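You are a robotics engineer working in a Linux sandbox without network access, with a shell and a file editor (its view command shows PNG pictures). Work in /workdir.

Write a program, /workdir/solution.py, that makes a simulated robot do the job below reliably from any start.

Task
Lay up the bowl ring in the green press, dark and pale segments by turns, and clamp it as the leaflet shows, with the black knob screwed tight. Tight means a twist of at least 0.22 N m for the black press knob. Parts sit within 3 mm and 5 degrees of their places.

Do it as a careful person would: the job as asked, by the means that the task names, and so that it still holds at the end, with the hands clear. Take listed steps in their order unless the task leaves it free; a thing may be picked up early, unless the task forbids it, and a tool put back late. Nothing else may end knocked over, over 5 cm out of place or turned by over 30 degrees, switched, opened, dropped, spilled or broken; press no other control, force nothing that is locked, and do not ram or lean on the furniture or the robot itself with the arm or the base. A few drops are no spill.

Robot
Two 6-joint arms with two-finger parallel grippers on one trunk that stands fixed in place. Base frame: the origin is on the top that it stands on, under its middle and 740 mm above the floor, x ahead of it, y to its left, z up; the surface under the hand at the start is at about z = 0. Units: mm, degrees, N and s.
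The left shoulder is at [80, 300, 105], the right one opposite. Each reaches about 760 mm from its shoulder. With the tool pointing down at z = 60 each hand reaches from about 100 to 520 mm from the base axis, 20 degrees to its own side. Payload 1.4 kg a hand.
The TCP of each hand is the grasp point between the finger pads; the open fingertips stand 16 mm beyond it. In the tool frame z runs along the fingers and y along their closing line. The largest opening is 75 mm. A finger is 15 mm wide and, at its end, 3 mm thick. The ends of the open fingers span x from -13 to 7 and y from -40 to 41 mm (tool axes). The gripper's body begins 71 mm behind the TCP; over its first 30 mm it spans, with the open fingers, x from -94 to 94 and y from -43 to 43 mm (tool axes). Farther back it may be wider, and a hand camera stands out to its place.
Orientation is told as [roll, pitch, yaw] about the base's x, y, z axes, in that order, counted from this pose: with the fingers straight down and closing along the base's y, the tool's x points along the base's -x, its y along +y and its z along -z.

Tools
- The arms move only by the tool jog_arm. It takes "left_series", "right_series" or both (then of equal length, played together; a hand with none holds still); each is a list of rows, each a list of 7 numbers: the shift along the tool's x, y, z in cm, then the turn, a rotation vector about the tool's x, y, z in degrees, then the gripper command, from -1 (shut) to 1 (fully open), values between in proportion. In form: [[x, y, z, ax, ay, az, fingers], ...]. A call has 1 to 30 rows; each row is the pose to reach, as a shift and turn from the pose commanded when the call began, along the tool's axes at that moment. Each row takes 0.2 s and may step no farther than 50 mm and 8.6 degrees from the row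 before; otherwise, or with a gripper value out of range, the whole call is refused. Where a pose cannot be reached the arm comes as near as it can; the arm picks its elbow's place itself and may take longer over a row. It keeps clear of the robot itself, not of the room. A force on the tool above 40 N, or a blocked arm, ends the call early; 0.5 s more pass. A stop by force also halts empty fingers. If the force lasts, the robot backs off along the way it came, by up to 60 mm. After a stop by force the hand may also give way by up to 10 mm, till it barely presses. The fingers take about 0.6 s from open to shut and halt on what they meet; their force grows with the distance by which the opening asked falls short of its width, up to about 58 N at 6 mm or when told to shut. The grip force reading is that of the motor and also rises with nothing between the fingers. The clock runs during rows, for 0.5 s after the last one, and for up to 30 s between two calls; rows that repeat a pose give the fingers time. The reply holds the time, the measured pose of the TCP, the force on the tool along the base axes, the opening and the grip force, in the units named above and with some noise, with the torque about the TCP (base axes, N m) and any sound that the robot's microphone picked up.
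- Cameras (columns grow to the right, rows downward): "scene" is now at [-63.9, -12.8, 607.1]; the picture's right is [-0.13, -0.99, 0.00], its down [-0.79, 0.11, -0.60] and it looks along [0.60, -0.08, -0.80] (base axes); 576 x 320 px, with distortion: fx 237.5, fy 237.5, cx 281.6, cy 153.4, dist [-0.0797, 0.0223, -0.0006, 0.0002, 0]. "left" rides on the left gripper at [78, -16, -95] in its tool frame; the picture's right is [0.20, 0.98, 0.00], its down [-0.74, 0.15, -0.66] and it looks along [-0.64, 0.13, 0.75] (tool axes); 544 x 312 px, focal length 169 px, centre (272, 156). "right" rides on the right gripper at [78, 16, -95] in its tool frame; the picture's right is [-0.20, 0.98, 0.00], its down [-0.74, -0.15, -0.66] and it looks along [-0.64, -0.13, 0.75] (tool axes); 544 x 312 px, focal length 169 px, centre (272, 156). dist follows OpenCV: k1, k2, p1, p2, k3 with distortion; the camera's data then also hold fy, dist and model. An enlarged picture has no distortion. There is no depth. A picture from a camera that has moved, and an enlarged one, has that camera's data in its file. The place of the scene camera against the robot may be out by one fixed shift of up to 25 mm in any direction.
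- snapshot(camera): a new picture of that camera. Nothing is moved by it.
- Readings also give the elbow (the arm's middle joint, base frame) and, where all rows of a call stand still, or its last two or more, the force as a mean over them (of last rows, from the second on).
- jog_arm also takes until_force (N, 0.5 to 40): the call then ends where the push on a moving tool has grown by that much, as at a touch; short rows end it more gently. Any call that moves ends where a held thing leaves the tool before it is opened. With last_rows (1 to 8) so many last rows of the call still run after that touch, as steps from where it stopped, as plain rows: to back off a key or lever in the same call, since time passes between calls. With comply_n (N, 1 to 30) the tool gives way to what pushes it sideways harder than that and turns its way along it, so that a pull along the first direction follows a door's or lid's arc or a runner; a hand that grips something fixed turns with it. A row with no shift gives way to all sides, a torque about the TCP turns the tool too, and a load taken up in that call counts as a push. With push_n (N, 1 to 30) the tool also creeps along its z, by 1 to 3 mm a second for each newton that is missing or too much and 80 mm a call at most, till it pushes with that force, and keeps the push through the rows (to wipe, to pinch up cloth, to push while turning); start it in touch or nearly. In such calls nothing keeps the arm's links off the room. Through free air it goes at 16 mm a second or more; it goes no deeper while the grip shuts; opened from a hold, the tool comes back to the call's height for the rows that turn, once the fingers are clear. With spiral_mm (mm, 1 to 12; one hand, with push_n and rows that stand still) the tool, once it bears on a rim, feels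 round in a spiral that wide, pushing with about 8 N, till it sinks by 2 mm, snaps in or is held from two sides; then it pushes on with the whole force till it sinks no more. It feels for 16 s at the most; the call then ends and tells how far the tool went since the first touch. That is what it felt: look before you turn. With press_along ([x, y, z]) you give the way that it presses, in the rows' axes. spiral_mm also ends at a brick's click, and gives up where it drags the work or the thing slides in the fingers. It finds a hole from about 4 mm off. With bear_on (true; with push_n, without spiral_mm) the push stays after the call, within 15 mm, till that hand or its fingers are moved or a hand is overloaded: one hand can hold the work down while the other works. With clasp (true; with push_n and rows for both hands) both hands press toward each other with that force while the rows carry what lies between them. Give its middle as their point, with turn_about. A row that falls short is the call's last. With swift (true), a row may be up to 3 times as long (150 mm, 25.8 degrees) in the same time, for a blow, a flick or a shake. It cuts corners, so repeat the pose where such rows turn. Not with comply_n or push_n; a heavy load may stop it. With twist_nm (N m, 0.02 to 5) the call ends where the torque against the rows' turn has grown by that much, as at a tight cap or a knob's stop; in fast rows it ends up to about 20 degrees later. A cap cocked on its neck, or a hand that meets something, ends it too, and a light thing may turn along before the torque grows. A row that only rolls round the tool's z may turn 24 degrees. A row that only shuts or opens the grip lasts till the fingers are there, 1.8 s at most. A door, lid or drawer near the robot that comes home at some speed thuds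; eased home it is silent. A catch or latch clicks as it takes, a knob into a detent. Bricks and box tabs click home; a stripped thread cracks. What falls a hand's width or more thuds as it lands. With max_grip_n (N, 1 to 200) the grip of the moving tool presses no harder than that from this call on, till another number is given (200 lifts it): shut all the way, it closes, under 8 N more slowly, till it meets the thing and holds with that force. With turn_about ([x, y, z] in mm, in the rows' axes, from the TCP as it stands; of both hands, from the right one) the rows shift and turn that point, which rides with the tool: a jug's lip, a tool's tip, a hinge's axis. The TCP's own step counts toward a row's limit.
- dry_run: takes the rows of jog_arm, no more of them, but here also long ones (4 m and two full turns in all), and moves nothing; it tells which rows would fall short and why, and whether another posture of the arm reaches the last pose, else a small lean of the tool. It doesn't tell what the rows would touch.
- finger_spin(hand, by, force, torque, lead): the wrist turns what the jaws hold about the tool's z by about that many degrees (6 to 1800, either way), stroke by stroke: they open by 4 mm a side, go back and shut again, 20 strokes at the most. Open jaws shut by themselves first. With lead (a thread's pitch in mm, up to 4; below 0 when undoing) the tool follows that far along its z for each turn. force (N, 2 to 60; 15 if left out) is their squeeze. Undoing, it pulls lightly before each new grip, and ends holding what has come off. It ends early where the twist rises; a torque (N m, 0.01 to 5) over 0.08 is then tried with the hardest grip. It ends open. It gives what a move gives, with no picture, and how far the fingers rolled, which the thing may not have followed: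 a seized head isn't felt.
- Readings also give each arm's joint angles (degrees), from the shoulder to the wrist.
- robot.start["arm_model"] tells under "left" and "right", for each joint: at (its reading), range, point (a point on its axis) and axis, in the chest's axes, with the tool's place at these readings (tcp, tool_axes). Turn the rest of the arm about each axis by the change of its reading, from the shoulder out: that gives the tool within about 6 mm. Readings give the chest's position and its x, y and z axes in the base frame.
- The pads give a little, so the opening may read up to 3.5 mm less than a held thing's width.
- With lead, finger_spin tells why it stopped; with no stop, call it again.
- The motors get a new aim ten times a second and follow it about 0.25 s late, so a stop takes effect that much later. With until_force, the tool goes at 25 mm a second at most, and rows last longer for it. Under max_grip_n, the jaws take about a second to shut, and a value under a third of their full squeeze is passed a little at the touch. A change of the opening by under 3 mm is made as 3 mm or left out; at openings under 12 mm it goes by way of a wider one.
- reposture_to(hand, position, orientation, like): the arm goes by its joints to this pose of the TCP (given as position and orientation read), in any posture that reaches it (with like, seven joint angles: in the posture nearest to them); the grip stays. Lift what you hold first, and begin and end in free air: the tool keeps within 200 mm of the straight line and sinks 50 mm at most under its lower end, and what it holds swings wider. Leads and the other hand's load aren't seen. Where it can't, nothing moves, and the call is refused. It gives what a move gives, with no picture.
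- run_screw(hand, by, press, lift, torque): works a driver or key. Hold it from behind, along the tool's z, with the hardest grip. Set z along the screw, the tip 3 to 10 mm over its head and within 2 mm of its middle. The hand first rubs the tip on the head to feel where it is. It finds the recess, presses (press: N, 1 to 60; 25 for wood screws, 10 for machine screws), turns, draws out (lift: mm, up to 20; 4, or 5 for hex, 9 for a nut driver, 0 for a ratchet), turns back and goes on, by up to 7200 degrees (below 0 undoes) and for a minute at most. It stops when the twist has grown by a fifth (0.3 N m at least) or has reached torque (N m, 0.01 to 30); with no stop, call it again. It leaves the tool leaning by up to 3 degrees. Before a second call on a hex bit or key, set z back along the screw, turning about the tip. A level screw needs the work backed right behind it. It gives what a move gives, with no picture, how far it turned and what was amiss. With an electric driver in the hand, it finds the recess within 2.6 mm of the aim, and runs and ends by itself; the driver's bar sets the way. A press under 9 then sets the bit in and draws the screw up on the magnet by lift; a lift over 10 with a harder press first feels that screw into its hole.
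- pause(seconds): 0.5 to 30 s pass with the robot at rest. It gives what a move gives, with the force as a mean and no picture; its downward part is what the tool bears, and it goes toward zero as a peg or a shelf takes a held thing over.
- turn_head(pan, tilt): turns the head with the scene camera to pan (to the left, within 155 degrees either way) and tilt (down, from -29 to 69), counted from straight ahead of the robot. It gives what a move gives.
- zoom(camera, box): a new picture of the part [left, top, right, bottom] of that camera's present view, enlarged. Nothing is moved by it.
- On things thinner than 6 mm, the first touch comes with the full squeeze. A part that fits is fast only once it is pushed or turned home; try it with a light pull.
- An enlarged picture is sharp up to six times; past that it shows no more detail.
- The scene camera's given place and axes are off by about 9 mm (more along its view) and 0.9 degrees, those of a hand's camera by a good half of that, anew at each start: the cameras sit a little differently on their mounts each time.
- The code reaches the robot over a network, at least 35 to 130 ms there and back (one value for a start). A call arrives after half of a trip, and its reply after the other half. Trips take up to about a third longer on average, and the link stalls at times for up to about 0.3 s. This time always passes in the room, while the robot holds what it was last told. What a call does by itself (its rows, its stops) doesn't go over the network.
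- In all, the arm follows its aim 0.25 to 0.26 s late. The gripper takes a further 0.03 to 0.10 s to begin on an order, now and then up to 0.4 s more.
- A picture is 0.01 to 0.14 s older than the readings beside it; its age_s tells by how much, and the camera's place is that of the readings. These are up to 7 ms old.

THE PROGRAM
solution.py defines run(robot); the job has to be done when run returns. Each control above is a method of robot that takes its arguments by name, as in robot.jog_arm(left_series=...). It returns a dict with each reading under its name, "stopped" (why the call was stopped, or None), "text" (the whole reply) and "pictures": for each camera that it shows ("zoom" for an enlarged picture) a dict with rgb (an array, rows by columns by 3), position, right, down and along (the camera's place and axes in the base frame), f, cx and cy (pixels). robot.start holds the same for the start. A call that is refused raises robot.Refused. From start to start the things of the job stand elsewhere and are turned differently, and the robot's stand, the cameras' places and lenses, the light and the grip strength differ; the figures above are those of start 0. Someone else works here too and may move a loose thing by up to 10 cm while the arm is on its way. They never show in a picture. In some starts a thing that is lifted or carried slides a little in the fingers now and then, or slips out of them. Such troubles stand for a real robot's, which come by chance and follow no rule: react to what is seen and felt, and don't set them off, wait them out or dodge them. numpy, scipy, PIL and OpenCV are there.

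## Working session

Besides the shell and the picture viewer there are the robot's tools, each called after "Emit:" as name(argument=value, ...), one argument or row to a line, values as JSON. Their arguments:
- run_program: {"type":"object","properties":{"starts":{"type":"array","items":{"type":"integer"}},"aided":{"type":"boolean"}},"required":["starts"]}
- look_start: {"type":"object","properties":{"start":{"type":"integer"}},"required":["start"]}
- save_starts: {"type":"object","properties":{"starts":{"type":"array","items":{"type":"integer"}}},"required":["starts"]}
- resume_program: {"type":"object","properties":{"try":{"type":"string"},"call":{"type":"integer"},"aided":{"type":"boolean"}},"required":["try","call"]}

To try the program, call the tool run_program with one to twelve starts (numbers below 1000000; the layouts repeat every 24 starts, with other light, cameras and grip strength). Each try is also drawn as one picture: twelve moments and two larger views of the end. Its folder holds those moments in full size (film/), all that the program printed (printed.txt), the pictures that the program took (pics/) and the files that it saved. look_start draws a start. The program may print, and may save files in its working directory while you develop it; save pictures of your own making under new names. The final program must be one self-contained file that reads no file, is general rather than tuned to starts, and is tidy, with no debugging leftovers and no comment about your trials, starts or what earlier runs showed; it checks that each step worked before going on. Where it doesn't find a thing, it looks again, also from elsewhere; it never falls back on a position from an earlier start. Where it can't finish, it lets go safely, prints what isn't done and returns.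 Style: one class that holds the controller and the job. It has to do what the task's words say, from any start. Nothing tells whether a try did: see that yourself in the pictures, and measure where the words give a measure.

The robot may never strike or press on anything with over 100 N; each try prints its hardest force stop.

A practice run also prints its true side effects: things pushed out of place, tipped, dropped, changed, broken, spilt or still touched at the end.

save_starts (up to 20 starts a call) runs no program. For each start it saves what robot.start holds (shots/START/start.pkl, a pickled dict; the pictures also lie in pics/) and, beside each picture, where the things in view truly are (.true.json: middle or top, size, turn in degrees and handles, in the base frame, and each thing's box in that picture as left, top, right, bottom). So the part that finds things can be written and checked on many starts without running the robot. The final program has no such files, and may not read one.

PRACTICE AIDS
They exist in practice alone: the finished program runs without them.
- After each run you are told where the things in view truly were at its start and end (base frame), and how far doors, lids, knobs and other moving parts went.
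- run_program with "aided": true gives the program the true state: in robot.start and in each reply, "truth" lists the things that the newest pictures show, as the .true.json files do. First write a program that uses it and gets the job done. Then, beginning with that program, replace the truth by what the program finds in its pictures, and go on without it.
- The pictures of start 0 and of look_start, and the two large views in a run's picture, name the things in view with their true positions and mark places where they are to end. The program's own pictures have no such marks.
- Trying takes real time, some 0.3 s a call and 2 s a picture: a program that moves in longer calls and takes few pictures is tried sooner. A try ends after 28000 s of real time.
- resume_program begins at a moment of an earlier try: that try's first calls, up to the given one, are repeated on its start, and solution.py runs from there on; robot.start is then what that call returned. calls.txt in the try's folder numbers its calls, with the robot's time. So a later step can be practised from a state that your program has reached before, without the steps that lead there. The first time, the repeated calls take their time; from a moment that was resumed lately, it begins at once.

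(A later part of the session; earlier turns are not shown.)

```bash
cd /workdir && cat src/50_class.py
```

```text
# ---------------------------------------------------------------------------------------- the job

FRICTION = np.array([0.4, 1.0, 0.95, 0.8, 0.85, 0.65])  # by how much each joint trails its aim, at 300 mm reach
SAG = np.array([0, 0.2, 0.12, 0, 0, 0])
# A flick of the aim by more than so many times the friction moves a resting joint by a share of the excess.
FLICK_THRESHOLD, FLICK_SHARE = np.array([3, 1.85, 1.8, 1.5, 1.45, 1.8]), np.array([0.6, 0.6, 0.55, 0.35, 0.35, 0.35])
SHOULDER_JOINT = np.eye(6)[1]
# Uncertainty of an arm's model: joint zeros, the camera on its mount, the base in the world, sag.
MODEL_SPREAD = np.array([2.5] * 6 + [3] * 3 + [0.5] * 3 + [20] * 2 + [0.5] * 2)


class BowlRingJob:
    """The controller of both arms and the job. A step that has to start afresh raises
    InterruptedError; one that cannot be done raises RuntimeError."""

    def __init__(self, robot):
        self.robot = robot
        self.lenses = robot.start['pictures']
        self.white = {name: white_point(picture['rgb']) for name, picture in self.lenses.items()}
        self.arms = [self._new_arm(side) for side in SHOULDER]
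        self.main = self.board = self.press = self.head = None
        self.loose = []  # parts that lie about: kind, T, seen (by a hand camera)
        self.placed = []  # parts in the press: kind, T
        self.transfers = 0  # how often a part was rearranged since the last one was placed

    def _new_arm(self, side):
        reading = self.robot.start
        tool = self._read_pose(side, reading)
        arm = Record(side=side, mount=inv(tool) @ camera_pose(self.lenses[side]), model=np.zeros(len(MODEL_SPREAD)),
                     sightings=[], fix=np.eye(4), grip=75.0, load=None, in_step=False, parked=False)
        self._read(arm, reading)
        arm.aim = arm.joints
        return arm

    # ------------------------------------------------------------------------- where an arm is

    @staticmethod
    def _read_pose(side, reading):
        attitude = Rotation.from_euler('xyz', reading[side + '_orientation'], degrees=True)
        return pose(attitude.as_matrix() @ DOWN, reading[side + '_position'])

    def _read(self, arm, reading):
        """Take the joint angles from a reply, sharpened by the finer reading of the tool's position."""
        joints = np.array(reading[arm.side + '_joint angles'])[[0, 1, 3, 4, 5, 6]]
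        if arm.side == 'left':
            joints = joints * [-1, 1, 1, 1, -1, -1] + [0, 0, 0, 0, 180, 0]
        J = jacobian(lambda q: forward(arm.side, q), joints)
        miss = difference(self._read_pose(arm.side, reading), forward(arm.side, joints))
        arm.joints = joints + solve(J.T @ J + np.eye(6), J.T @ miss)
        arm.opening, arm.elbow = reading[arm.side + '_opening'], np.array(reading[arm.side + '_elbow'])

    @staticmethod
    def _joint_errors(joints, model):
        """How far the true joint angles are from the read ones: their zeros, and sag under the arm's weight."""
        upper, fore = np.sin(np.radians(np.cumsum(joints[..., 1:3], -1))).T
        return model[:6] + np.multiply.outer(model[14] * (upper.T + 0.6 * fore.T), np.eye(6)[1]) \
            + np.multiply.outer(model[15] * fore.T, np.eye(6)[2])

    def _model_tool(self, arm, joints, model):
        return shift([*model[12:14], 0]) @ forward(arm.side, joints + self._joint_errors(joints, model))

    def _model_camera(self, arm, joints, model):
        return self._model_tool(arm, joints, model) @ nudged(arm.mount, model[6:12])

    def _tool(self, arm, joints=None):
        """The tool's pose in the world."""
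        return arm.fix @ self._model_tool(arm, arm.joints if joints is None else joints, arm.model)

    def _joints_for(self, arm, T):
        true = inverse(arm.side, inv(arm.fix @ shift([*arm.model[12:14], 0])) @ T)
        return true - self._joint_errors(true - arm.model[:6], arm.model)

    def _learn(self, arm, camera, covariance):
        """Add a sighting of where the hand's camera truly is, and fit the arm's model to all of them."""
        J = jacobian(lambda q: self._model_camera(arm, q, arm.model), arm.joints)
        weight = inv(covariance + 0.15 ** 2 * J @ J.T)  # each joint has some play
        arm.sightings.append((arm.joints, camera, weight))
        joints, cameras, weights = map(np.array, zip(*arm.sightings))
        for _ in range(3):
            J = jacobian(lambda model: self._model_camera(arm, joints, model), arm.model)
            miss = difference(cameras, self._model_camera(arm, joints, arm.model))[..., None]
            trust = 1 / (1 + miss.mT @ weights @ miss / 20 * (len(joints) > 3))
            weighted = trust * J.mT @ weights
            arm.model = arm.model + solve((weighted @ J).sum(0) + np.diag(MODEL_SPREAD ** -2),
                                          (weighted @ miss).sum(0)[:, 0] - arm.model / MODEL_SPREAD ** 2)
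        arm.fix = camera @ inv(self._model_camera(arm, arm.joints, arm.model))

    # ----------------------------------------------------------------------------------- moving

    def _send(self, arm, aims, **options):
        """Aim the joints at these angles, one row each. The last reply is returned."""
        for first in range(0, len(aims), 30):
            chunk = np.clip(aims[first:first + 30], *(JOINT_RANGE + [-1.4, 1.4]).T)
            steps = inv(forward(arm.side, arm.aim)) @ forward(arm.side, chunk)
            rows = np.c_[steps[:, :3, 3] / 10, turn_vector(steps), np.full(len(chunk), arm.grip / 37.5 - 1)]
            reply = self.robot.jog_arm(**{arm.side + '_series': rows.tolist()}, **options)
            self._read(arm, reply)
            arm.aim, arm.parked = chunk[-1], False
            if reply['stopped']:
                arm.aim, arm.in_step = arm.joints, False
                raise InterruptedError(f'the {arm.side} arm stopped: {reply["stopped"]}')
        return reply

    def _steer(self, arm, aims, hold=0):
        """Aim the joints at these angles in turn, with rows put in between where a step is too long."""
        rows = [arm.aim]
        for aim in aims:
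            step = difference(forward(arm.side, aim), forward(arm.side, rows[-1]))
            count = int(max(norm(step[:3]) / 42, norm(step[3:]) / 8.2)) + 1
            rows += list(np.linspace(rows[-1], aim, count + 1)[1:])
        return self._send(arm, rows[1:] + rows[-1:] * hold)

    @staticmethod
    def _friction(arm, joints):
        """The shoulder's friction grows with the load on it."""
        reach = norm(forward(arm.side, joints)[:2, 3] - SHOULDER[arm.side][:2])
        return FRICTION + SHOULDER_JOINT * (reach / 300 - 1)

    def _follow(self, arm, path, hold=0):
        """Lead the joints through these angles, aiming ahead of each by its friction."""
        aims, reached, way = [], arm.joints, np.zeros(6)
        for joints in path:
            moves = abs(joints - reached) > 0.25
            way, reached = np.where(moves, np.sign(joints - reached), way), np.where(moves, joints, reached)
            aims.append(reached + self._friction(arm, reached) * way - SAG)
        return self._steer(arm, aims, hold)

    def _get_in_step(self, arm):
        """After a stop the robot's commanded pose is not known; set it anew, in free air."""
        if not arm.in_step:
            aim = np.clip(arm.joints, *JOINT_RANGE.T)
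            T = forward(arm.side, aim)
            attitude = Rotation.from_matrix(T[:3, :3] @ DOWN).as_euler('xyz', degrees=True)
            reply = self.robot.reposture_to(hand=arm.side, position=T[:3, 3].tolist(), orientation=attitude.tolist())
            self._read(arm, reply)
            arm.aim, arm.in_step = aim, True

    def _settle(self, arm, goal, point, tolerance, tries=6):
        """Bring a point of the tool to where a pose of the tool has it, within (level, height, yaw).

        Friction leaves the joints a few tenths of a degree off; short flicks of the aim take that up.
        """
        weight, extra = 1 / np.array([tolerance[0], tolerance[0], tolerance[1], 1.5, 1.5, tolerance[2]]) ** 2, np.zeros(6)
        for _ in range(tries):
            before, error = arm.joints, difference(goal @ point, self._tool(arm) @ point)
            if (np.array([norm(error[:2]), abs(error[2]), abs(error[5])]) < tolerance).all() and norm(error[3:5]) < 1.8:
                return True
            J = jacobian(lambda q: self._tool(arm, q) @ point, before)
            step = solve(J.T * weight @ J + 0.05 * np.eye(6), J.T * weight @ error)
            if abs(step).max() > 1.6:
                self._follow(arm, [before + step], hold=1)
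                continue
            if abs(step[[0, 2]]).max() < 0.7:  # the wrist moves more finely than the base and the elbow
                step = solve(J.T * weight @ J + np.diag([1e4, 4, 1e4, 0.3, 0.3, 0.3]), J.T * weight @ error)
            threshold = FLICK_THRESHOLD * self._friction(arm, before) + extra
            flick = np.where(abs(step) > 0.05, np.sign(step) * threshold + step / FLICK_SHARE - SAG, 0)
            size = difference(forward(arm.side, before + flick), forward(arm.side, before))
            self._send(arm, [before, before + flick / max(1, norm(size[:3]) / 45, norm(size[3:]) / 8.2), before])
            extra += 0.35 * ((arm.joints - before) * step < 0.25 * step ** 2) * (abs(step) > 0.1)
        return False

    def _raised(self, arm, T, height, back=0):
        """The joint angles for a pose drawn back along the fingers and lifted. Where the wrist cannot
        keep the tool's attitude up there, the shoulder makes up the rest."""
        for share in (1, 0.5, 0.25, 0):
            joints = self._joints_for(arm, shift(share * height * Z) @ T @ shift(-share * back * Z))
            if leeway(joints) > 0:
                break
        return np.clip(joints, *JOINT_RANGE.T) + self._dip(arm, T, (share - 1) * (height + back))

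    @staticmethod
    def _dip(arm, T, depth):
        """The change of the joints that lowers the tool from a pose by the shoulder alone."""
        return np.degrees(depth / (norm(T[:2, 3] - SHOULDER[arm.side][:2]) - 20)) * SHOULDER_JOINT

    def _glide(self, arm, goal, hold=0):
        """Move the tool in a straight line."""
        here = self._tool(arm)
        step = difference(goal, here)
        count = int(max(norm(step[:3]) / 10, norm(step[3:]) / 6)) + 1
        ends = arm.joints, self._raised(arm, shift(-20 * Z) @ goal, 20)
        share = np.arange(1, count + 1)[:, None] / count
        path = self._joints_for(arm, nudged(here, share * step))
        self._follow(arm, np.where(leeway(path)[:, None] > -0.5, path, ends[0] + share * (ends[1] - ends[0])), hold)

    def _set_grip(self, arm, opening, aim=None, rows=3):
        arm.grip = float(np.clip(opening, 0, 75))
        self._send(arm, [arm.aim if aim is None else aim] * rows)

    def _obstacles(self):
        return [(BOARD, self.board), (PRESS, self.press)] + [(SOLIDS[p.kind], p.T) for p in self.loose + self.placed]

    def _room(self, tool, opening, load=None, ignore=None):
        """How far the gripper at a pose, with a (solid, pose in the tool) as its load, is from all else."""
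        hand = [(FINGER, tool @ finger) for finger in finger_poses(opening)] + [(BODY, tool)]
        hand += [(load[0], tool @ load[1])] if load else []
        points = np.vstack([moved(T, solid.points[::1 + len(solid.points) // 350]) for solid, T in hand])
        things = [thing for thing in self._obstacles() if ignore is None or thing[1] is not ignore.T]
        stud = self.press[:3, 3] + np.outer([STUD_TOP - 4, STUD_TOP - 20], Z)
        return min(points[:, 2].min(), distance_to(things, points), distance_to(hand, stud) - STUD_RADIUS,
                   self._room_behind(points))

    def _room_behind(self, points):
        """The leaflet and other people's things stand behind the board; no part of the hand goes there."""
        local = moved(inv(self.board), points)
        return (BOARD_SIZE[0] / 2 + 40 + 0.15 * local[:, 2] - local[:, 0]).min()

    def _travel(self, arm, goal, hold=0):
        """Go to these joint angles through free air, the shoulder lifting the hand over what is in the way."""
        for other in self.arms:
            if other is not arm:
                self._park(other)
        self._get_in_step(arm)
        load = arm.load and (SOLIDS[arm.load.kind], arm.load.held)

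        def room(joints):
            return self._room(self._tool(arm, joints), max(arm.opening, arm.grip), load)

        ends = self._tool(arm, np.linspace(arm.joints, goal, 9))
        steps = difference(ends[1:], ends[:-1])
        count = int(np.maximum(norm(steps[:, :3], axis=1) / 40, norm(steps[:, 3:], axis=1) / 7.5).sum()) + 1
        share = np.linspace(0, 1, count + 1)
        wanted = np.minimum(22, min(room(arm.joints), room(goal)) - 1 + 5 * np.minimum(share, 1 - share) * count)
        for tuck in (0, 8, 16):
            path = arm.joints + np.outer(share, goal - arm.joints) + tuck * np.outer(np.sin(np.pi * share), [0, -1, 1.2, 0, 0, 0])
            corners = moved(self._tool(arm, path), np.vstack([BODY.pieces[0], [0, 0, TIP]]))
            if count < 3 or self._room_behind(corners[1:-1].reshape(-1, 3)) > min(10, wanted[0]):
                break
        lift = np.zeros(count + 1)
        for i in range(1, count):
            while lift[i] < 30 and room(path[i] - lift[i] * SHOULDER_JOINT) < wanted[i]:
                lift[i] += 2
        lift = (lift - 3 * np.maximum(abs(np.arange(count + 1)[:, None] - np.arange(count + 1)) - 1, 0)).max(1)
        path = list(path - np.outer(lift, SHOULDER_JOINT)) + [goal] * bool(lift[-1])
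        self._follow(arm, path[0 if lift[0] else 1:], hold)

    def _park(self, arm):
        """Raise the arm and swing it out of the way of the other and of the scene camera."""
        if not arm.parked:
            self._get_in_step(arm)
            rest = np.array([60 if arm.side == 'left' else -60, -10, 85, 75, 90, 0])
            up = arm.joints + self._dip(arm, self._tool(arm), min(0, self._tool(arm)[2, 3] - 200)).clip(-40, 0)
            arm.grip = arm.grip if arm.load else 75.0
            self._steer(arm, [up, np.r_[(2 * up[0] + rest[0]) / 3, (up[1:] + 3 * rest[1:]) / 4], rest])
            arm.parked = True

    # ---------------------------------------------------------------------------------- looking

    def _zoom(self, camera, T, points):
        """An enlarged picture that holds these points, from a camera at pose T."""
        lens = self.lenses[camera]
        size = np.array(lens['rgb'].shape[1::-1])
        flat = project(Record(T=T, f=1, centre=0), points).clip(-2, 2)
        square = np.minimum((flat ** 2).sum(1, keepdims=True), 1.5)
        k1, k2 = lens.get('dist', (0, 0))[:2]
        pixels = (flat * (1 + k1 * square + k2 * square ** 2) * lens['f'] + [lens['cx'], lens['cy']]).clip(0, size)
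        half = size / 2 * np.clip((np.ptp(pixels, axis=0) / size).max(), 1 / 6, 0.98)
        middle = np.clip((pixels.min(0) + pixels.max(0)) / 2, half, size - half)
        box = np.round(np.r_[middle - half, middle + half]).astype(int).tolist()
        return self.robot.zoom(camera=camera, box=box)['pictures']['zoom']

    def _scene_view(self, points):
        picture = self._zoom('scene', self.head.fix @ self.head.T, points)
        view = make_view(picture, self.head.fix @ camera_pose(picture), self.white['scene'])
        for arm in self.arms:
            chain = np.array([SHOULDER[arm.side] * [1, 1, 0], SHOULDER[arm.side], arm.elbow,
                              *moved(self._tool(arm), np.array([WRIST, -30 * Z]))])
            links = [(ends[:, None] + cylinder(40, -40, 40, 15, 8)).reshape(-1, 3) for ends in np.stack([chain[:-1], chain[1:]], 1)]
            view.free &= 1 - fill(np.zeros_like(view.free), [project(view, link) for link in links])
        return view

    def _hand_view(self, arm, points):
        """A picture of these points from the hand's camera, with its fingers masked."""
        mount = nudged(arm.mount, arm.model[6:12])
        picture = self._zoom(arm.side, self._tool(arm) @ mount, points)
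        arm.joints = inverse(arm.side, camera_pose(picture) @ inv(arm.mount))
        view = make_view(picture, self._tool(arm) @ mount, self.white[arm.side])
        view.mount = mount
        view.blockers = [(FINGER, self._tool(arm) @ finger) for finger in finger_poses(arm.opening)]
        width = int(view.f / 45) * 2 + 1
        view.free = 1 - cv2.dilate(silhouette(view, view.blockers), np.ones((width, width), np.uint8))
        return view

    @staticmethod
    def _around(middle, radius):
        return middle + np.c_[polygon(radius, 12), np.zeros(12)]

    def _turn_head(self, pan, tilt):
        self.robot.turn_head(pan=float(pan), tilt=float(tilt))
        self.robot.pause(seconds=0.5)
        picture = self.robot.snapshot(camera='scene')['pictures']['scene']
        self.head = Record(T=camera_pose(picture), fix=np.eye(4))

    def _find_board(self):
        """Find the press and its board with the scene camera, and level that camera on the board."""
        for pan in (0, -30, 30):
            self._turn_head(pan, 52)
            view = self._scene_view(self._around(np.array([380, 0, 0]), 900))
            green, points = from_above(view, colour_map(view, 'press'), (380, 0), (700, 1500), 4, PRESS_FLOOR)
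            disc = cv2.getStructuringElement(cv2.MORPH_ELLIPSE, (45, 45)).astype(np.float32)
            cover = cv2.filter2D(green, -1, disc / disc.sum())
            if cover.max() > 0.7:
                press = points[cover > cover.max() - 0.03].mean(0)
                toward = press - self.head.T[:3, 3]
                self._turn_head(np.degrees(np.arctan2(toward[1], toward[0])), 52)
                if self._level_on_board(press * [1, 1, 0]):
                    return
        raise RuntimeError('the press and its board were not found')

    def _level_on_board(self, press):
        view = self._scene_view(press + np.array([[x, y, 0] for x in (-230, 280) for y in (-430, 430)]))
        blue, points = from_above(view, colour_map(view, 'board'), press, (700, 1100), 3, BOARD_TOP)
        mask = cv2.morphologyEx((blue > 0.5).astype(np.uint8), cv2.MORPH_OPEN, np.ones((3, 3), np.uint8))
        count, labels = cv2.connectedComponents(cv2.morphologyEx(mask, cv2.MORPH_CLOSE, np.ones((7, 7), np.uint8)))
        if count < 2:
            return False
        middle, size, angle = cv2.minAreaRect(points[labels == np.bincount(labels[labels > 0]).argmax(), :2].astype(np.float32))
        guess = shift([*middle, 0]) @ turn(((angle + 90 * (size[0] > size[1]) + 90) % 180 - 90) * Z)
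        spread = [20, 20, 20, 1.5, 1.5, 3]
        fit = fit_pose(view, BOARD, guess, spread, [20, 10, 4], colour_map(view, 'board'))
        fit = fit_pose(view, BOARD, guess, spread, [3, 2.5], start=fit.T)
        if fit.support < 0.5:
            return False
        self.board = shift(fit.T[:3, 3] * [1, 1, 0]) @ turn(turn_vector(fit.T)[2] * Z)
        self.head.fix = self.board @ inv(fit.T)
        press = moved(self.head.fix, press[None])[0] * [1, 1, 0]
        view = self._scene_view(self._around(press + 40 * Z, 150))
        fits = [self._fit_press(view, shift(press) @ turn(yaw * Z), [15, 15, 2, 0.3, 0.3, 6], 30) for yaw in (0, -12, 12)]
        fit = max(fits, key=lambda result: result.support)
        self.press = shift(fit.T[:3, 3] * [1, 1, 0]) @ turn(turn_vector(fit.T)[2] * Z)
        return fit.support > 0.4

    @staticmethod
    def _fit_press(view, guess, spread, error):
        """Fit the press to a picture in which it may be off by `error` mm: its green outline, then its edges."""
        mm = view.f / norm(guess[:3, 3] - view.T[:3, 3])
        searches = [search * mm for search in (40, 20, 8, 3) if search < 2 * error]
        start = fit_pose(view, PRESS_BASE, guess, spread, searches, colour_map(view, 'press')).T
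        return fit_pose(view, PRESS, guess, spread, [max(3, 3 * mm), max(3, 1.5 * mm), 2.5], start=start)

    def _sight_press(self, arm, view, error=4):
        """Correct the arm and the view by where the press shows. Tells whether it showed well enough."""
        own = list(view.blockers)
        view.blockers += [(SOLIDS[part.kind], part.T) for part in self.placed if part.kind != 'plate']
        fit = self._fit_press(view, self.press, [error] * 3 + [min(3, error / 4)] * 3, error)
        view.blockers = own
        if fit.support < 0.45 or fit.count < 60:
            return False
        correction = self.press @ inv(fit.T)
        lever = np.eye(6)
        lever[:3, 3:] = np.radians(np.cross(np.eye(3), view.T[:3, 3] - fit.T[:3, 3])).T
        view.T = correction @ view.T
        view.blockers = [(solid, correction @ T) for solid, T in own]
        self._learn(arm, view.T, 4 * lever @ inv(fit.information) @ lever.T)
        return True

    def _viewpoints(self, arm, target, distance, margin):
        """The joint angles from which the hand's camera has a point in plain view, the most upright first."""
        ray = unit(arm.mount[:3, 2] - 0.2 * arm.mount[:3, 1])
        attitudes = np.array([lean @ spin @ pose(DOWN) for lean in leanings([15, 30, 45], 8) for spin in spins(360, 30)])
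        tools = shift(target) @ attitudes @ shift(-arm.mount[:3, 3] - distance * ray)
        joints = self._joints_for(arm, tools)
        steep = tilt(-attitudes[:, :3, :3] @ ray)
        return [joints[i] for i in np.flatnonzero((leeway(joints) > 2) & (steep < 62))
                if self._room(tools[i], 75) > margin]

    def _calibrate(self, arm):
        """Look at the press from several sides, which tells the errors of the arm and its camera."""
        target = self.press[:3, 3] + PRESS_FLOOR * Z
        for _ in range(10):
            if len(arm.sightings) >= (6 if arm is self.main else 4):
                return
            first = not arm.sightings
            for distance in (300, 360, 420) if first else (215, 270, 330, 400):
                choices = np.array(self._viewpoints(arm, target, distance, 35 if first else 25))
                if len(choices) > 8:
                    break
            been = np.array([sighting[0] for sighting in arm.sightings] + [arm.joints])
            novelty = norm((choices[:, None] - been) * [1, 1, 1, 1, 1.5, 0.5], axis=2).min(1)
            effort = abs(choices - arm.joints).max(1)
            arm.grip = 75.0
            self._travel(arm, choices[np.argmax(np.minimum(novelty, 45) - 0.1 * effort - first * abs(choices[:, 5]))], hold=4)
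            error = 50 if first else 20 if len(arm.sightings) < 3 else 10
            self._sight_press(arm, self._hand_view(arm, self._around(target, PRESS_RADIUS + 1.3 * error)), error)
        raise RuntimeError(f'the {arm.side} hand could not make out the press')

    def _ground(self, point):
        """The height of the table, the board or the press under a point."""
        if norm(point[:2] - self.press[:2, 3]) < PRESS_RADIUS:
            return PRESS_FLOOR + STEP_HEIGHT
        return BOARD_TOP * (abs(moved(inv(self.board), point[None])[0, :2]) < BOARD_SIZE / 2).all()

    def _missing(self, kind):
        return (5 if SOLIDS[kind] is SEGMENT else 1) - sum(part.kind == kind for part in self.placed)

    @staticmethod
    def _cover(view, part, width):
        """Leave the pixels of a known part, and some round them, out of the search."""
        if part.kind != 'plate':
            outline = silhouette(view, [(SOLIDS[part.kind], part.T)])
            view.free &= 1 - cv2.dilate(outline, np.ones((width, width), np.uint8))

    @staticmethod
    def _shows(view, part):
        """Whether a part should be well in view, if it is where it is thought to be."""
        outline = silhouette(view, [(SOLIDS[part.kind], part.T)])
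        pixel = project(view, part.T[None, :3, 3])[0]
        return (abs(pixel - view.size / 2) < view.size * 0.4).all() and view.free[outline > 0].mean() > 0.7

    def _spots(self, view, kind, middle, size):
        """Yield the points at which a picture has patches of a kind's colour that nothing explains yet."""
        blur, least = {'plate': (30, 0.7), 'collar': (5, 0.55)}.get(kind, (7, 0.55))
        _, points = from_above(view, view.grey, middle, np.add(size, 4 * blur), 2, 24)
        local = moved(inv(self.board), points)[..., :2]
        allowed = (abs(points - middle)[..., :2] < np.array(size) / 2).all(-1) & (local[..., 0] < BOARD_SIZE[0] / 2 + 35)
        if kind == 'plate':
            allowed &= (abs(local) < BOARD_SIZE / 2 - 20).all(-1)
        for _ in range(8):
            cover = from_above(view, colour_map(view, kind) * view.free, middle, np.add(size, 4 * blur), 2, 24)[0]
            cover = cv2.GaussianBlur(cover, (0, 0), blur / 2) * allowed
            if cover.max() < least:
                return
            peak = points.reshape(-1, 3)[cover.argmax()]
            spot = points[(cover > 0.93 * cover.max()) & (norm(points - peak, axis=2) < 3 * blur)].mean(0)
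            allowed &= norm(points - spot, axis=2) > 3 * blur
            height = self._ground(spot) + {'plate': 18, 'collar': 6}.get(kind, 12)
            yield point_at(view, project(view, spot[None]), height)[0]

    def _search(self, view, middle, size, kinds, close):
        """Renew the list of loose parts in a patch of the table. `close` is true for a hand's view."""
        def note(kind, fit):
            self.loose = [part for part in self.loose if part.kind != kind or norm(part.T[:3, 3] - fit.T[:3, 3]) > 16]
            self.loose.append(Record(kind=kind, T=fit.T, merit=fit.merit, seen=close))
            self._cover(view, self.loose[-1], 3)

        view.blockers += [(BOARD, self.board @ shift(-Z))]
        if norm(middle[:2] - self.press[:2, 3]) < PRESS_RADIUS:
            view.blockers += [(PRESS, self.press)] + [(SOLIDS[part.kind], part.T) for part in self.placed if part.kind != 'plate']
        due = [part for part in self.loose if part.kind in kinds and self._shows(view, part)
               and (abs(part.T[:2, 3] - middle[:2]) < np.array(size) / 2).all()]
        self.loose = [part for part in self.loose if not any(part is other for other in due)]
        for part in self.placed + self.loose:
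            self._cover(view, part, 7)
        for part in due:
            if part.seen or SOLIDS[part.kind] is SEGMENT:
                fit = refit(view, part.kind, part.T)
                if fit.merit > GOOD_MERIT[part.kind] + 0.1:
                    note(part.kind, fit)
        for kind in filter(self._missing, kinds):
            for spot in self._spots(view, kind, middle, size):
                fit = best_pose(view, kind, spot)
                if fit.merit > GOOD_MERIT[kind] - 0.15 and fit.overlap > 0.4:
                    note(kind, fit)

    def _survey(self):
        """Find the loose parts with the scene camera, both arms out of its way."""
        for arm in self.arms:
            self._park(arm)
        self.loose = []
        size = np.array([245, 460])
        for x, y in np.ndindex(2, 2):
            middle = self.board[:3, 3] + [(x - 0.5) * size[0] - 30, (y - 0.5) * size[1], 0]
            corners = middle + np.array([[u, v, 20] for u in (-1, 1) for v in (-1, 1)]) * [*(size / 2 + 45), 1]
            self._search(self._scene_view(corners), middle, size + 10, SOLIDS, close=False)

    def _inspect(self, arm, middle, radius, kind):
        """Renew the loose parts round a point from where the hand now is."""
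        view = self._hand_view(arm, self._around(middle, radius + 15))
        if arm.load:
            self._cover(view, Record(kind=arm.load.kind, T=self._tool(arm) @ arm.load.held), 25)
        kinds = [other for other in SOLIDS if other != 'plate' or kind == 'plate']
        self._search(view, middle, (2 * radius,) * 2, kinds, close=True)
```

```bash
cd /workdir && cat src/10_geo.py src/20_solids.py src/40_grips.py src/60_plan.py
```

```text
"""Lay up a ten-segment bowl ring in its press and clamp it with plate, collar and knob.

Units are mm, degrees, N and s. A pose is a 4 x 4 matrix. The world frame is the base frame as the
scene camera sees it, levelled on the work board; each arm is calibrated against it on the press.
"""
from types import SimpleNamespace as Record

import cv2
import numpy as np
from numpy.linalg import inv, norm, solve
from scipy.spatial import ConvexHull
from scipy.spatial.transform import Rotation

# ---------------------------------------------------------------------------------- rigid motions

X, Y, Z = np.eye(3)
DOWN = np.diag([-1.0, 1.0, -1.0])  # the tool's axes at roll = pitch = yaw = 0


def pose(axes=np.eye(3), at=(0, 0, 0)):
    axes, at = np.asarray(axes), np.asarray(at)
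    T = np.zeros(np.broadcast_shapes(axes.shape[:-2], at.shape[:-1]) + (4, 4))
    T[..., :3, :3], T[..., :3, 3], T[..., 3, 3] = axes, at, 1
    return T


def turn(vector):
    return pose(Rotation.from_rotvec(vector, degrees=True).as_matrix())


def shift(vector):
    return pose(at=vector)


def turn_vector(T):
    return Rotation.from_matrix(T[..., :3, :3]).as_rotvec(degrees=True)


def moved(T, points):
    return points @ np.swapaxes(T[..., :3, :3], -1, -2) + T[..., None, :3, 3]


def difference(A, B):
    """The shift and the turn, both along the world's axes, that lead from pose B to pose A."""
    return np.concatenate([A[..., :3, 3] - B[..., :3, 3], turn_vector(A @ inv(B))], -1)


def nudged(T, step):
    """Pose T after a shift and a turn about its own origin, as `difference` gives them."""
    return pose(turn(step[..., 3:])[..., :3, :3] @ T[..., :3, :3], T[..., :3, 3] + step[..., :3])


def tilt(direction):
    """The angle between a direction and the vertical."""
    return np.degrees(np.arccos(np.clip(direction[..., 2], -1, 1)))


def unit(vector):
    return vector / (norm(vector, axis=-1, keepdims=True) + 1e-12)


def ramp(value, zero, one):
    return np.clip((value - zero) / (one - zero), 0, 1)


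# --------------------------------------------------------------------------------- arm kinematics

SHOULDER = {'left': np.array([60, 300, 105.1]), 'right': np.array([60, -300, 105.1])}
UPPER_ARM, FOREARM, WRIST_LINK, FOREARM_BEND = 264.0, 252.25, 74.0, np.radians(13.76)
WRIST = np.array([-44, 0, -166.3])  # where the last two axes meet, in the tool frame
JOINT_RANGE = np.array([[-100, 100], [-60, 110], [20, 170], [-86, 86.5], [10, 170], [-116, 116]])


def forward(side, joints):
    """The tool's pose at the given joint angles (those of the left arm count as on the right)."""
    a, b, c, d, e, f = np.radians(np.moveaxis(joints, -1, 0))[..., None]
    out, across = np.cos(a) * X + np.sin(a) * Y, np.cos(a) * Y - np.sin(a) * X
    upper, fore, link = (np.sin(t) * out + np.cos(t) * Z for t in (b, b + c - FOREARM_BEND, b + c + d))
    z = np.cos(e) * across + np.sin(e) * link
    x = np.cross(across, link)
    x = np.cos(f) * x + np.sin(f) * np.cross(z, x)
    axes = np.stack([x, np.cross(z, x), z], -1)
    wrist = SHOULDER[side] + 20 * out + UPPER_ARM * upper + FOREARM * fore + WRIST_LINK * link
    return pose(axes, wrist - axes @ WRIST)


def inverse(side, T):
    """The joint angles that give a pose of the tool, whether or not they lie within their ranges."""
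    def dot(u, v):
        return (u * v).sum(-1, keepdims=True)

    x, z = T[..., :3, 0], T[..., :3, 2]
    wrist = T[..., :3, 3] + T[..., :3, :3] @ WRIST - SHOULDER[side]
    a = np.arctan2(wrist[..., 1:2], wrist[..., :1])
    out, across = np.cos(a) * X + np.sin(a) * Y, np.cos(a) * Y - np.sin(a) * X
    pitch = np.arctan2(dot(z, out), z[..., 2:]) % (2 * np.pi)
    link = np.sin(pitch) * out + np.cos(pitch) * Z
    x0 = np.cross(across, link)
    reach, height = dot(wrist - WRIST_LINK * link, out) - 20, (wrist - WRIST_LINK * link)[..., 2:]
    cosine = (reach ** 2 + height ** 2 - UPPER_ARM ** 2 - FOREARM ** 2) / (2 * UPPER_ARM * FOREARM)
    c = np.arccos(np.clip(cosine, -1, 1))
    b = np.arctan2(reach, height) - np.arctan2(FOREARM * np.sin(c), UPPER_ARM + FOREARM * cosine)
    c = c + FOREARM_BEND
    e = np.arccos(np.clip(dot(z, across), -1, 1))
    f = np.arctan2(dot(x, np.cross(z, x0)), dot(x, x0))
    return np.degrees(np.concatenate([a, b, c, pitch - b - c, e, f], -1))


def leeway(joints):
    """How far the joint nearest to the end of its range is from it; negative if out of reach."""
    return np.minimum(joints - JOINT_RANGE[:, 0], JOINT_RANGE[:, 1] - joints).min(-1)


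def jacobian(function, at, step=0.01):
    """How the pose(s) that a function returns change with each of its parameters."""
    here = function(at)
    return np.stack([difference(function(at + d), here) / step for d in np.eye(len(at)) * step], -1)


# ------------------------------------------------------------------------------------ the things

BOARD_SIZE, BOARD_TOP = np.array([340, 700]), 14.0
PRESS_RADIUS, PRESS_FLOOR, RIM_HEIGHT, STEP_HEIGHT = 92.0, 27.5, 5.0, 3.0
STUD_RADIUS, STUD_TOP = 4.0, 100.0
RING_RADIUS = 64.0  # from the stud to the middle of a seated segment
HOLE_RADIUS, HUB_RADIUS = 4.2, 17.0


def polygon(radius, count, phase=0.0):
    angles = np.radians(phase + np.arange(count) * 360 / count)
    return radius * np.c_[np.cos(angles), np.sin(angles)]


def prism(outline, bottom, top):
    return np.vstack([np.c_[outline, np.full(len(outline), z)] for z in (bottom, top)])


def cylinder(radius, bottom, top, chamfer=0.0, count=24):
    rings = [prism(polygon(radius, count), bottom + chamfer, top - chamfer)]
    return np.vstack(rings + [prism(polygon(radius - chamfer, count), bottom, top)] * bool(chamfer))


def make_solid(pieces, gap, holes=(), keep=None):
    """A solid made of convex pieces, with points along its edges and the faces that meet there.

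    `holes` are (height, way it faces) of the mouths of its bore; `keep` selects among the edges.
    """
    hulls, edges = [], []
    for number, corners in enumerate(pieces):
        hull = ConvexHull(corners)
        hulls.append(np.unique(hull.equations.round(5), axis=0))
        normals = hull.equations[:, :3]
        for face, k in np.ndindex(hull.neighbors.shape):
            other = hull.neighbors[face, k]
            if other > face and normals[face] @ normals[other] < 0.9999:
                a, b = corners[np.delete(hull.simplices[face], k)]
                count = max(1, round(norm(b - a) / gap))
                edges += [[*(a + (b - a) * (i + 0.5) / count), *unit(b - a), *normals[face], *normals[other], number]
                          for i in range(count)]
    for height, way in holes:
        edges += [[*(HOLE_RADIUS * out), height, -out[1], out[0], 0, 0, 0, way, 0, 0, way, -1]
                  for out in polygon(1, 32)]
    points, along, face_a, face_b, piece = np.split(np.array(edges), [3, 6, 9, 12], axis=1)
    piece = piece[:, 0]
    use = np.ones(len(points), bool) if keep is None else keep(points, along)
    for number, planes in enumerate(hulls):
        use &= (piece == number) | (piece < 0) | (outside(planes, points - 0.4 * unit(face_a + face_b)) > -0.1)
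    sharp = ((face_a * face_b).sum(1) < 0.9) | (piece < 0)
    return Record(pieces=pieces, hulls=hulls, points=points[use], along=along[use], face_a=face_a[use],
                  face_b=face_b[use], piece=piece[use], sharp=sharp[use], radius=norm(points, axis=1).max())


def outside(planes, points):
    """How far points lie outside a convex piece (a lower bound; negative inside)."""
    return (points @ planes[:, :3].T + planes[:, 3]).max(-1)


def make_press():
    def decagon(apothem):
        return polygon(apothem / np.cos(np.radians(18)), 10, 18)

    def distinct(points, along):
        radius = norm(points[:, :2], axis=1)
        round_the_stud = abs((unit(points[:, :2]) * along[:, :2]).sum(1)) < 0.5
        return (radius < 10) | round_the_stud & (abs(along[:, 2]) < 0.5) & (points[:, 2] > BOARD_TOP + 1)

    inner, outer = decagon(75.7), decagon(83.0)
    rim = [prism([inner[i - 1], inner[i], outer[i], outer[i - 1]], PRESS_FLOOR, PRESS_FLOOR + RIM_HEIGHT)
           for i in range(10)]
    return make_solid([cylinder(PRESS_RADIUS, BOARD_TOP, PRESS_FLOOR, count=40),
                       prism(decagon(52.3), PRESS_FLOOR, PRESS_FLOOR + STEP_HEIGHT),
                       cylinder(STUD_RADIUS, PRESS_FLOOR + STEP_HEIGHT, STUD_TOP)] + rim, 4, keep=distinct)


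def leanings(tilts, count):
    """Level, and each of the tilts toward so many sides."""
    return [np.eye(4)] + [turn(angle * np.r_[way, 0]) for angle in tilts for way in polygon(1, count)]


def spins(span, step):
    return [turn(angle * Z) for angle in np.arange(0, span, step)]


BOARD = make_solid([prism(BOARD_SIZE / 2 * [[1, 1], [-1, 1], [-1, -1], [1, -1]], 0, BOARD_TOP)], 8,
                   keep=lambda points, along: points[:, 2] > BOARD_TOP - 0.1)
PRESS = make_press()
PRESS_BASE = make_solid(PRESS.pieces[:1], 4)

# A segment's x points out of the ring and its y along it. `rests` are the ways a part can lie on
# a level top, `guesses` the attitudes that a picture is searched for.
SEGMENT = make_solid([prism([[10.9, -24], [10.9, 24], [-10.9, 16.95], [-10.9, -16.95]], -10.9, 10.9)], 2)
SEGMENT.rests = [np.eye(4), turn(90 * Y), turn(-90 * Y), turn(90 * X) @ turn(-18 * Z)]
SEGMENT.guesses = np.array([lean @ spin @ rest for lean in leanings([27], 6) for rest in SEGMENT.rests[:3]
                            for spin in spins(360 if rest[2, 2] > 0.5 else 180, 15)]
                           + [spin @ SEGMENT.rests[3] for spin in spins(360, 15)])
COLLAR = make_solid([cylinder(13, -5, 5, 0.7)], 2, holes=[(5, 1), (-5, -1)])
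COLLAR.guesses = np.array(leanings([22, 45, 67, 90], 16))
KNOB = make_solid([cylinder(16.5, -3, 11, 1.2), cylinder(11, -11, -3, 0.5)]
                  + [cylinder(6.5, -3, 11, 1.5, 18) + np.r_[at, 0] for at in polygon(15.5, 6)], 3,
                  holes=[(11, 1), (-11, -1)])
KNOB.guesses = np.array([lean @ spin for lean in leanings([20], 8) + [turn(180 * X)] for spin in spins(60, 15)]
                        + [heading @ turn(angle * X) @ spin for angle in (38, 55, 72, 90, 115)
                           for heading in spins(360, 15) for spin in spins(60, 30)])
PLATE = make_solid([cylinder(78, -12, -4), cylinder(HUB_RADIUS, -4, 12, 0.8, 32)], 3, holes=[(12, 1)])
PLATE.guesses = np.eye(4)[None]
SOLIDS = {'dark': SEGMENT, 'pale': SEGMENT, 'plate': PLATE, 'collar': COLLAR, 'knob': KNOB}
NAMES = {'dark': 'dark segment', 'pale': 'pale segment', 'plate': 'clear plate', 'collar': 'brass collar',
         'knob': 'black knob'}

# A finger in the tool frame, with its pad at y = 0: (z, x from, x to, thickness) from the tip back.
FINGER_SECTIONS = np.array([[16, -5.5, 6.5, 2], [-20, -37, 6.5, 6], [-45, -62, 7, 15], [-66, -95, 8, 23]])
FINGER = make_solid([np.array([[x, y, z] for z, x0, x1, thick in FINGER_SECTIONS[i:i + 2]
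                               for x in (x0, x1) for y in (0, thick)]) for i in range(3)], 4)


def finger_poses(opening):
    """The two fingers in the tool frame; the second is the mirror image of the first."""
    return [mirror @ shift(opening / 2 * Y) for mirror in (np.eye(4), np.diag([1.0, -1, 1, 1]))]


# ------------------------------------------------------------------------------------------ grips

TIP = 16.0  # from the TCP to the fingertips
BODY = make_solid([prism([[-99, -48], [25, -48], [25, 48], [-99, 48]], -200, -68),
                   prism([[25, -35], [97, -35], [97, 35], [25, 35]], -130, -76)], 14)


def pinches(kind, T):
    """The lines along which a part can be pinched, in its own frame.

    Each is (direction, a point on it, width, where that point may lie on the pad: x and depths
    behind the fingertip, whether the part can go to its place in that grip).
    """
    if SOLIDS[kind] is SEGMENT:
        ends = [(Y, 4 * X, 48.4, -1, (2, -1), False)] if abs(T[2, 0]) > 0.7 else []
        return [(X, 0 * X, 22, -4, (0, -2.5), True), (Z, 0 * X, 22, -4, (1, -2), False)] + ends
    if kind == 'knob':
        return ([(np.r_[way, 0], 4 * Z, 39.9, -4, (12, 9, 6), True) for way in polygon(1, 6, 30)[:3]]
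                + [(np.r_[way, 0], 4 * Z, 44, -2, (9, 6), False) for way in polygon(1, 6)[:3]])
    level = unit(np.cross(T[2, :3], Z) + 1e-6 * X)
    diameters = [turn(angle * Z)[:3, :3] @ level for angle in range(0, 180, 15)]
    if kind == 'plate':
        return [(way, 4 * Z, 2 * HUB_RADIUS, -1, (5, 2, 0), True) for way in diameters]
    if abs(T[2, 2]) > 0.8:
        return [(way, 0 * X, 26, 0, (3, 1, -1), True) for way in diameters]
    return [(way, 0 * X, 26, -1, (6, 3, 0), False) for way in diameters] + [(Z, 0 * X, 10, -2, (3, 0, -4), False)]


def grips(kind, T):
    """Arrays of ways to take a part at pose T: `tool` as the fingers shut, `held` the part's pose in
    the tool once they have turned it square to the pads, `width`, `final` and `cost`."""
    found = []
    pitch, roll = (a.ravel() for a in np.meshgrid(np.arange(-42, 43, 3.5), [0, -10, 10, -20, 20]))
    for direction, point, width, x, depths, final in pinches(kind, T):
        across = T[:3, :3] @ direction
        if abs(across[2]) > 0.72:
            continue
        down = unit(across[2] * across - Z)
        for y in (across, -across):
            square = pose(np.c_[np.cross(y, down), y, down], moved(T, point[None])[0]) @ turn(pitch[:, None] * Y)
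            for rank, depth in enumerate(depths):
                back = shift([-x, 0, depth - TIP])
                tool = square @ turn(roll[:, None] * X) @ back
                cost = (tilt(-tool[:, :3, 2]) / 30) ** 2 + (roll / 8) ** 2 + 0.3 * rank
                use = np.flatnonzero((roll == 0) | (kind != 'plate'))
                found += [(tool[use], inv(square[use] @ back) @ T, np.full(len(use), width),
                           np.full(len(use), final), cost[use])]
    return Record(**dict(zip(('tool', 'held', 'width', 'final', 'cost'), map(np.concatenate, zip(*found)))))


def resting_attitudes(kind, T):
    """The attitudes in which a part may be set down: (attitude, cost, the lean from which it
    still falls into it). The one in which it goes to its place is free of cost."""
    if SOLIDS[kind] is SEGMENT:
        return [(np.eye(4), 0, 30), (turn(180 * X), 0, 30), (turn(90 * Y), 20, 25), (turn(-90 * Y), 20, 25)]
    if kind == 'collar':
        return [(np.eye(4), 0, 42), (turn(180 * X), 0, 42)]
    if kind == 'knob':
        return [(np.eye(4), 0, 24)] + [(turn(90 * X) @ spin, 20, 20) for spin in spins(360, 60)]
    return [(np.eye(4), 0, 0)]


def lowest(solid, T):
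    return min(moved(T, piece)[..., 2].min() for piece in solid.pieces)


def distance_to(things, points):
    """The least distance from some points to any of the (solid, pose), up to 40 mm."""
    least = 40.0
    for solid, T in things:
        near = points[norm(points - T[:3, 3], axis=1) < solid.radius + least]
        if len(near):
            local = moved(inv(T), near)
            least = min(least, *(outside(planes, local).min() for planes in solid.hulls))
    return least


    # --------------------------------------------------------------------------------- planning

    @staticmethod
    def _strain(joints):
        """A cost for postures near the end of a joint's range; infinite beyond it."""
        room = leeway(joints)
        return np.where(room > 0.5, (np.maximum(0, 7 - room) / 4) ** 2, np.inf)

    def _pick_check(self, part, ways):
        """A function that tells for a grip's number how wide to open, and what its tightness costs."""
        known = {}

        def check(i):
            if i not in known:
                known[i] = None, np.inf
                for gap, cost in ((18, 0), (10, 1.5)):
                    room = min(self._room(ways.tool[i] @ shift(-back * Z), ways.width[i] + gap) for back in (0, 12))
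                    if room > 1:
                        known[i] = ways.width[i] + gap, cost + max(0, 3 - room) / 2
                        break
            return known[i]

        return check

    @staticmethod
    def _cheapest(costs, extra_cost):
        """The index and cost of the best choice, where a further cost is dear to work out."""
        best = None, np.inf
        for flat in np.argsort(costs, axis=None)[:400]:
            index = np.unravel_index(flat, costs.shape)
            if not costs[index] < best[1] - 0.2:
                break
            cost = costs[index] + extra_cost(*index)
            best = (index, cost) if cost < best[1] else best
        return best

    def _tools_at(self, kind, place, held):
        """The tool's poses that have a held part at its place: one for each way the part fits there."""
        ways = [np.eye(4), turn(180 * X)] if SOLIDS[kind] is SEGMENT else spins(360, 15)
        tools = np.array([place @ way @ inv(held) for way in ways])
        if kind == 'collar':
            tools = np.where(tools[..., 2:3, 2:3] > 0, place @ turn(180 * X) @ inv(place) @ tools, tools)
        return tools

    def _place_costs(self, arm, kind, tools):
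        """What it costs to reach the tool's poses at a place, and the way there from above."""
        rise = 12 if SOLIDS[kind] is SEGMENT else STUD_TOP + 12 - self._stack_height()
        costs = sum(self._strain(self._joints_for(arm, shift(up * Z) @ tools)) for up in (0, rise))
        return costs + (tilt(-tools[..., :3, 2]) / (8 if kind == 'knob' else 25)) ** 2

    def _plan_direct(self, arm, part, places):
        """The best grip in which an arm can take a part straight to one of the places, or None."""
        ways = grips(part.kind, part.T)
        pick_joints = self._joints_for(arm, ways.tool)
        pick_costs = ways.cost + self._strain(pick_joints)
        use = np.flatnonzero(ways.final & np.isfinite(pick_costs))
        places = [place for place in places if all(norm((other.T - place)[:2, 3]) > 30 for other in self.loose if other is not part)]
        if not len(use) or not places:
            return None
        tools = np.array([self._tools_at(part.kind, place, ways.held[use]) for place in places])
        wrist = self._joints_for(arm, tools)[..., 5] - pick_joints[use, 5]
        here = abs(pick_joints[use] - arm.joints).max(1) * (not arm.parked)
        costs = pick_costs[use] + self._place_costs(arm, part.kind, tools) + (abs(wrist) + here) / 250
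        check = self._pick_check(part, ways)

        def tightness(place, way, i):
            cost = check(use[i])[1]
            room = self._room(tools[place, way, i], ways.width[use[i]] + 6, ignore=part) if cost < np.inf else 0
            return cost + (max(0, 3 - room) if room > 1 else np.inf)

        index, cost = self._cheapest(costs, tightness)
        if index is None:
            return None
        i = use[index[2]]
        return Record(arm=arm, part=part, tool=ways.tool[i], held=ways.held[i], width=ways.width[i],
                      opening=check(i)[0], place=places[index[0]], cost=cost)

    def _free_spots(self, part):
        """Some well spread points on the board where a part can be set down, handy for the main arm."""
        radius = SOLIDS[part.kind].radius
        x, y = (np.arange(-half, half, 15) for half in BOARD_SIZE / 2 - radius - 12)
        points = moved(self.board, np.stack(np.broadcast_arrays(x[:, None], y, BOARD_TOP), -1).reshape(-1, 3))
        others = [(other.T, SOLIDS[other.kind].radius) for other in self.loose if other is not part]
        gap = np.min([norm(points[:, :2] - T[:2, 3], axis=1) - size - radius
                      for T, size in others + [(self.press, PRESS_RADIUS)]], 0)
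        reach = norm(points[:, :2] - SHOULDER[self.main.side][:2], axis=1)
        costs = (np.maximum(0, 40 - gap) / 15) ** 2 + (np.maximum(0, abs(reach - 320) - 90) / 40) ** 2 \
            + norm(points - part.T[:3, 3], axis=1) / 400 + np.where(gap < 4, np.inf, 0)
        spots = []
        while len(spots) < 8 and costs.min() < np.inf:
            spots.append((points[costs.argmin()], costs.min()))
            costs[norm(points - spots[-1][0], axis=1) < 50] = np.inf
        return spots

    def _rest_tools(self, arm, part, held):
        """For each way of holding a part, the poses of the tool that set it down on free spots, with
        their costs and the poses in which the part then comes to rest: arrays by grip and choice."""
        solid, spots = SOLIDS[part.kind], self._free_spots(part)
        attitudes, bonus, limits = map(np.array, zip(*resting_attitudes(part.kind, part.T)))
        tools = attitudes[:, None] @ inv(held)
        slant = tilt(-tools[..., :3, 2])
        lean = np.clip((slant - 20) * 0.7, 0, limits[:, None])  # the part falls the rest of the way
        costs = bonus[:, None] + 1.5 * (lean / (limits[:, None] + 1)) ** 2 + ((slant - lean) / 30) ** 2
        best = np.where(slant - lean < 42, costs, np.inf).argmin(0), np.arange(len(held))
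        costs = np.where(slant - lean < 42, costs, np.inf)[best]
        leaning = turn(lean[best][:, None] * unit(np.cross(Z, tools[best][:, :3, 2]))) @ attitudes[best[0]]
        stand, final = (shift(np.outer([-lowest(solid, T) for T in poses], Z)) @ poses
                        for poses in (leaning, attitudes[best[0]]))
        bases = np.array([shift(spot) @ spin for spot, _ in spots for spin in spins(360, 15)]).reshape(-1, 4, 4)
        tools, final = bases @ (stand @ inv(held))[:, None], bases @ final[:, None]
        costs = costs[:, None] + np.repeat([cost for _, cost in spots], 24) + self._strain(self._joints_for(arm, tools))
        if solid is SEGMENT:  # lying across the main arm's reach, it can be taken either way round
            costs += 4 * (final[..., :2, 1] * unit(final[..., :2, 3] - SHOULDER[self.main.side][:2])).sum(-1) ** 2
        return tools, costs, final

    def _plan_rest(self, arm, part, held, widths, costs, wrists):
        """Among several grips, each with its cost so far and its wrist angle, the best to set a part down
        from: its number, the tool's pose there, the pose in which the part comes to rest, and the cost."""
        tools, rest_costs, final = self._rest_tools(arm, part, held)
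        costs = costs[:, None] + rest_costs + abs(self._joints_for(arm, tools)[..., 5] - wrists[:, None]) / 250
        if len(held) > 1:
            costs[costs > np.sort(costs)[:, 7:8]] = np.inf

        def tightness(i, choice):
            room = self._room(tools[i, choice], widths[i] + 14, ignore=part)
            return max(0, 4 - room) / 2 if room > 1 else np.inf

        index, cost = self._cheapest(costs, tightness)
        return index and (index[0], tools[index], final[index], cost)

    def _plan_transfer(self, arm, part):
        """The best way for an arm to set a part down upright and handy, or nearer to that, or None."""
        ways = grips(part.kind, part.T)
        pick_joints = self._joints_for(arm, ways.tool)
        pick_costs = ways.cost + self._strain(pick_joints) + abs(pick_joints - arm.joints).max(1) / 100 * (not arm.parked)
        check = self._pick_check(part, ways)
        use = np.array([i for i in np.argsort(pick_costs)[:300] if pick_costs[i] < np.inf and check(i)[0]], int)
        rest = len(use) and self._plan_rest(arm, part, ways.held[use], ways.width[use],
                                            pick_costs[use] + [check(i)[1] for i in use], pick_joints[use, 5])
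        if not rest:
            return None
        i = use[rest[0]]
        return Record(arm=arm, part=part, tool=ways.tool[i], held=ways.held[i], width=ways.width[i],
                      opening=check(i)[0], place=None, cost=rest[3] + 6 + 2 * self.transfers)

    def _plan(self, parts, places):
        """What to do next: take one of the parts to a place or, if none can go there yet, rearrange one."""
        plans = [plan for part in parts if (plan := self._plan_direct(self.main, part, places))]
        if not plans or min(plan.cost for plan in plans) > 7 + 2 * self.transfers:
            for part in parts:
                for arm in self.arms:
                    if plan := self._plan_transfer(arm, part):
                        plan.cost += 1.5 * (arm is not self.main) + 0.5 * arm.parked
                        plans.append(plan)
        return min(plans, key=lambda plan: plan.cost, default=None)

    def _stack_height(self):
        """The top of what lies in the press."""
        return PRESS_FLOOR + 22 + sum({'plate': 24, 'collar': 10}.get(part.kind, 0) for part in self.placed)

    def _places(self, kind):
        """The free places for a kind of part. Dark segments take every other side of the decagon."""
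        if SOLIDS[kind] is not SEGMENT:
            return [self.press @ shift((self._stack_height() - lowest(SOLIDS[kind], np.eye(4))) * Z)]
        places = [self.press @ turn(36 * side * Z) @ shift([RING_RADIUS, 0, PRESS_FLOOR + 11])
                  for side in range(kind == 'pale', 10, 2)]
        return [place for place in places if all(norm(place[:3, 3] - part.T[:3, 3]) > 15 for part in self.placed)]
```

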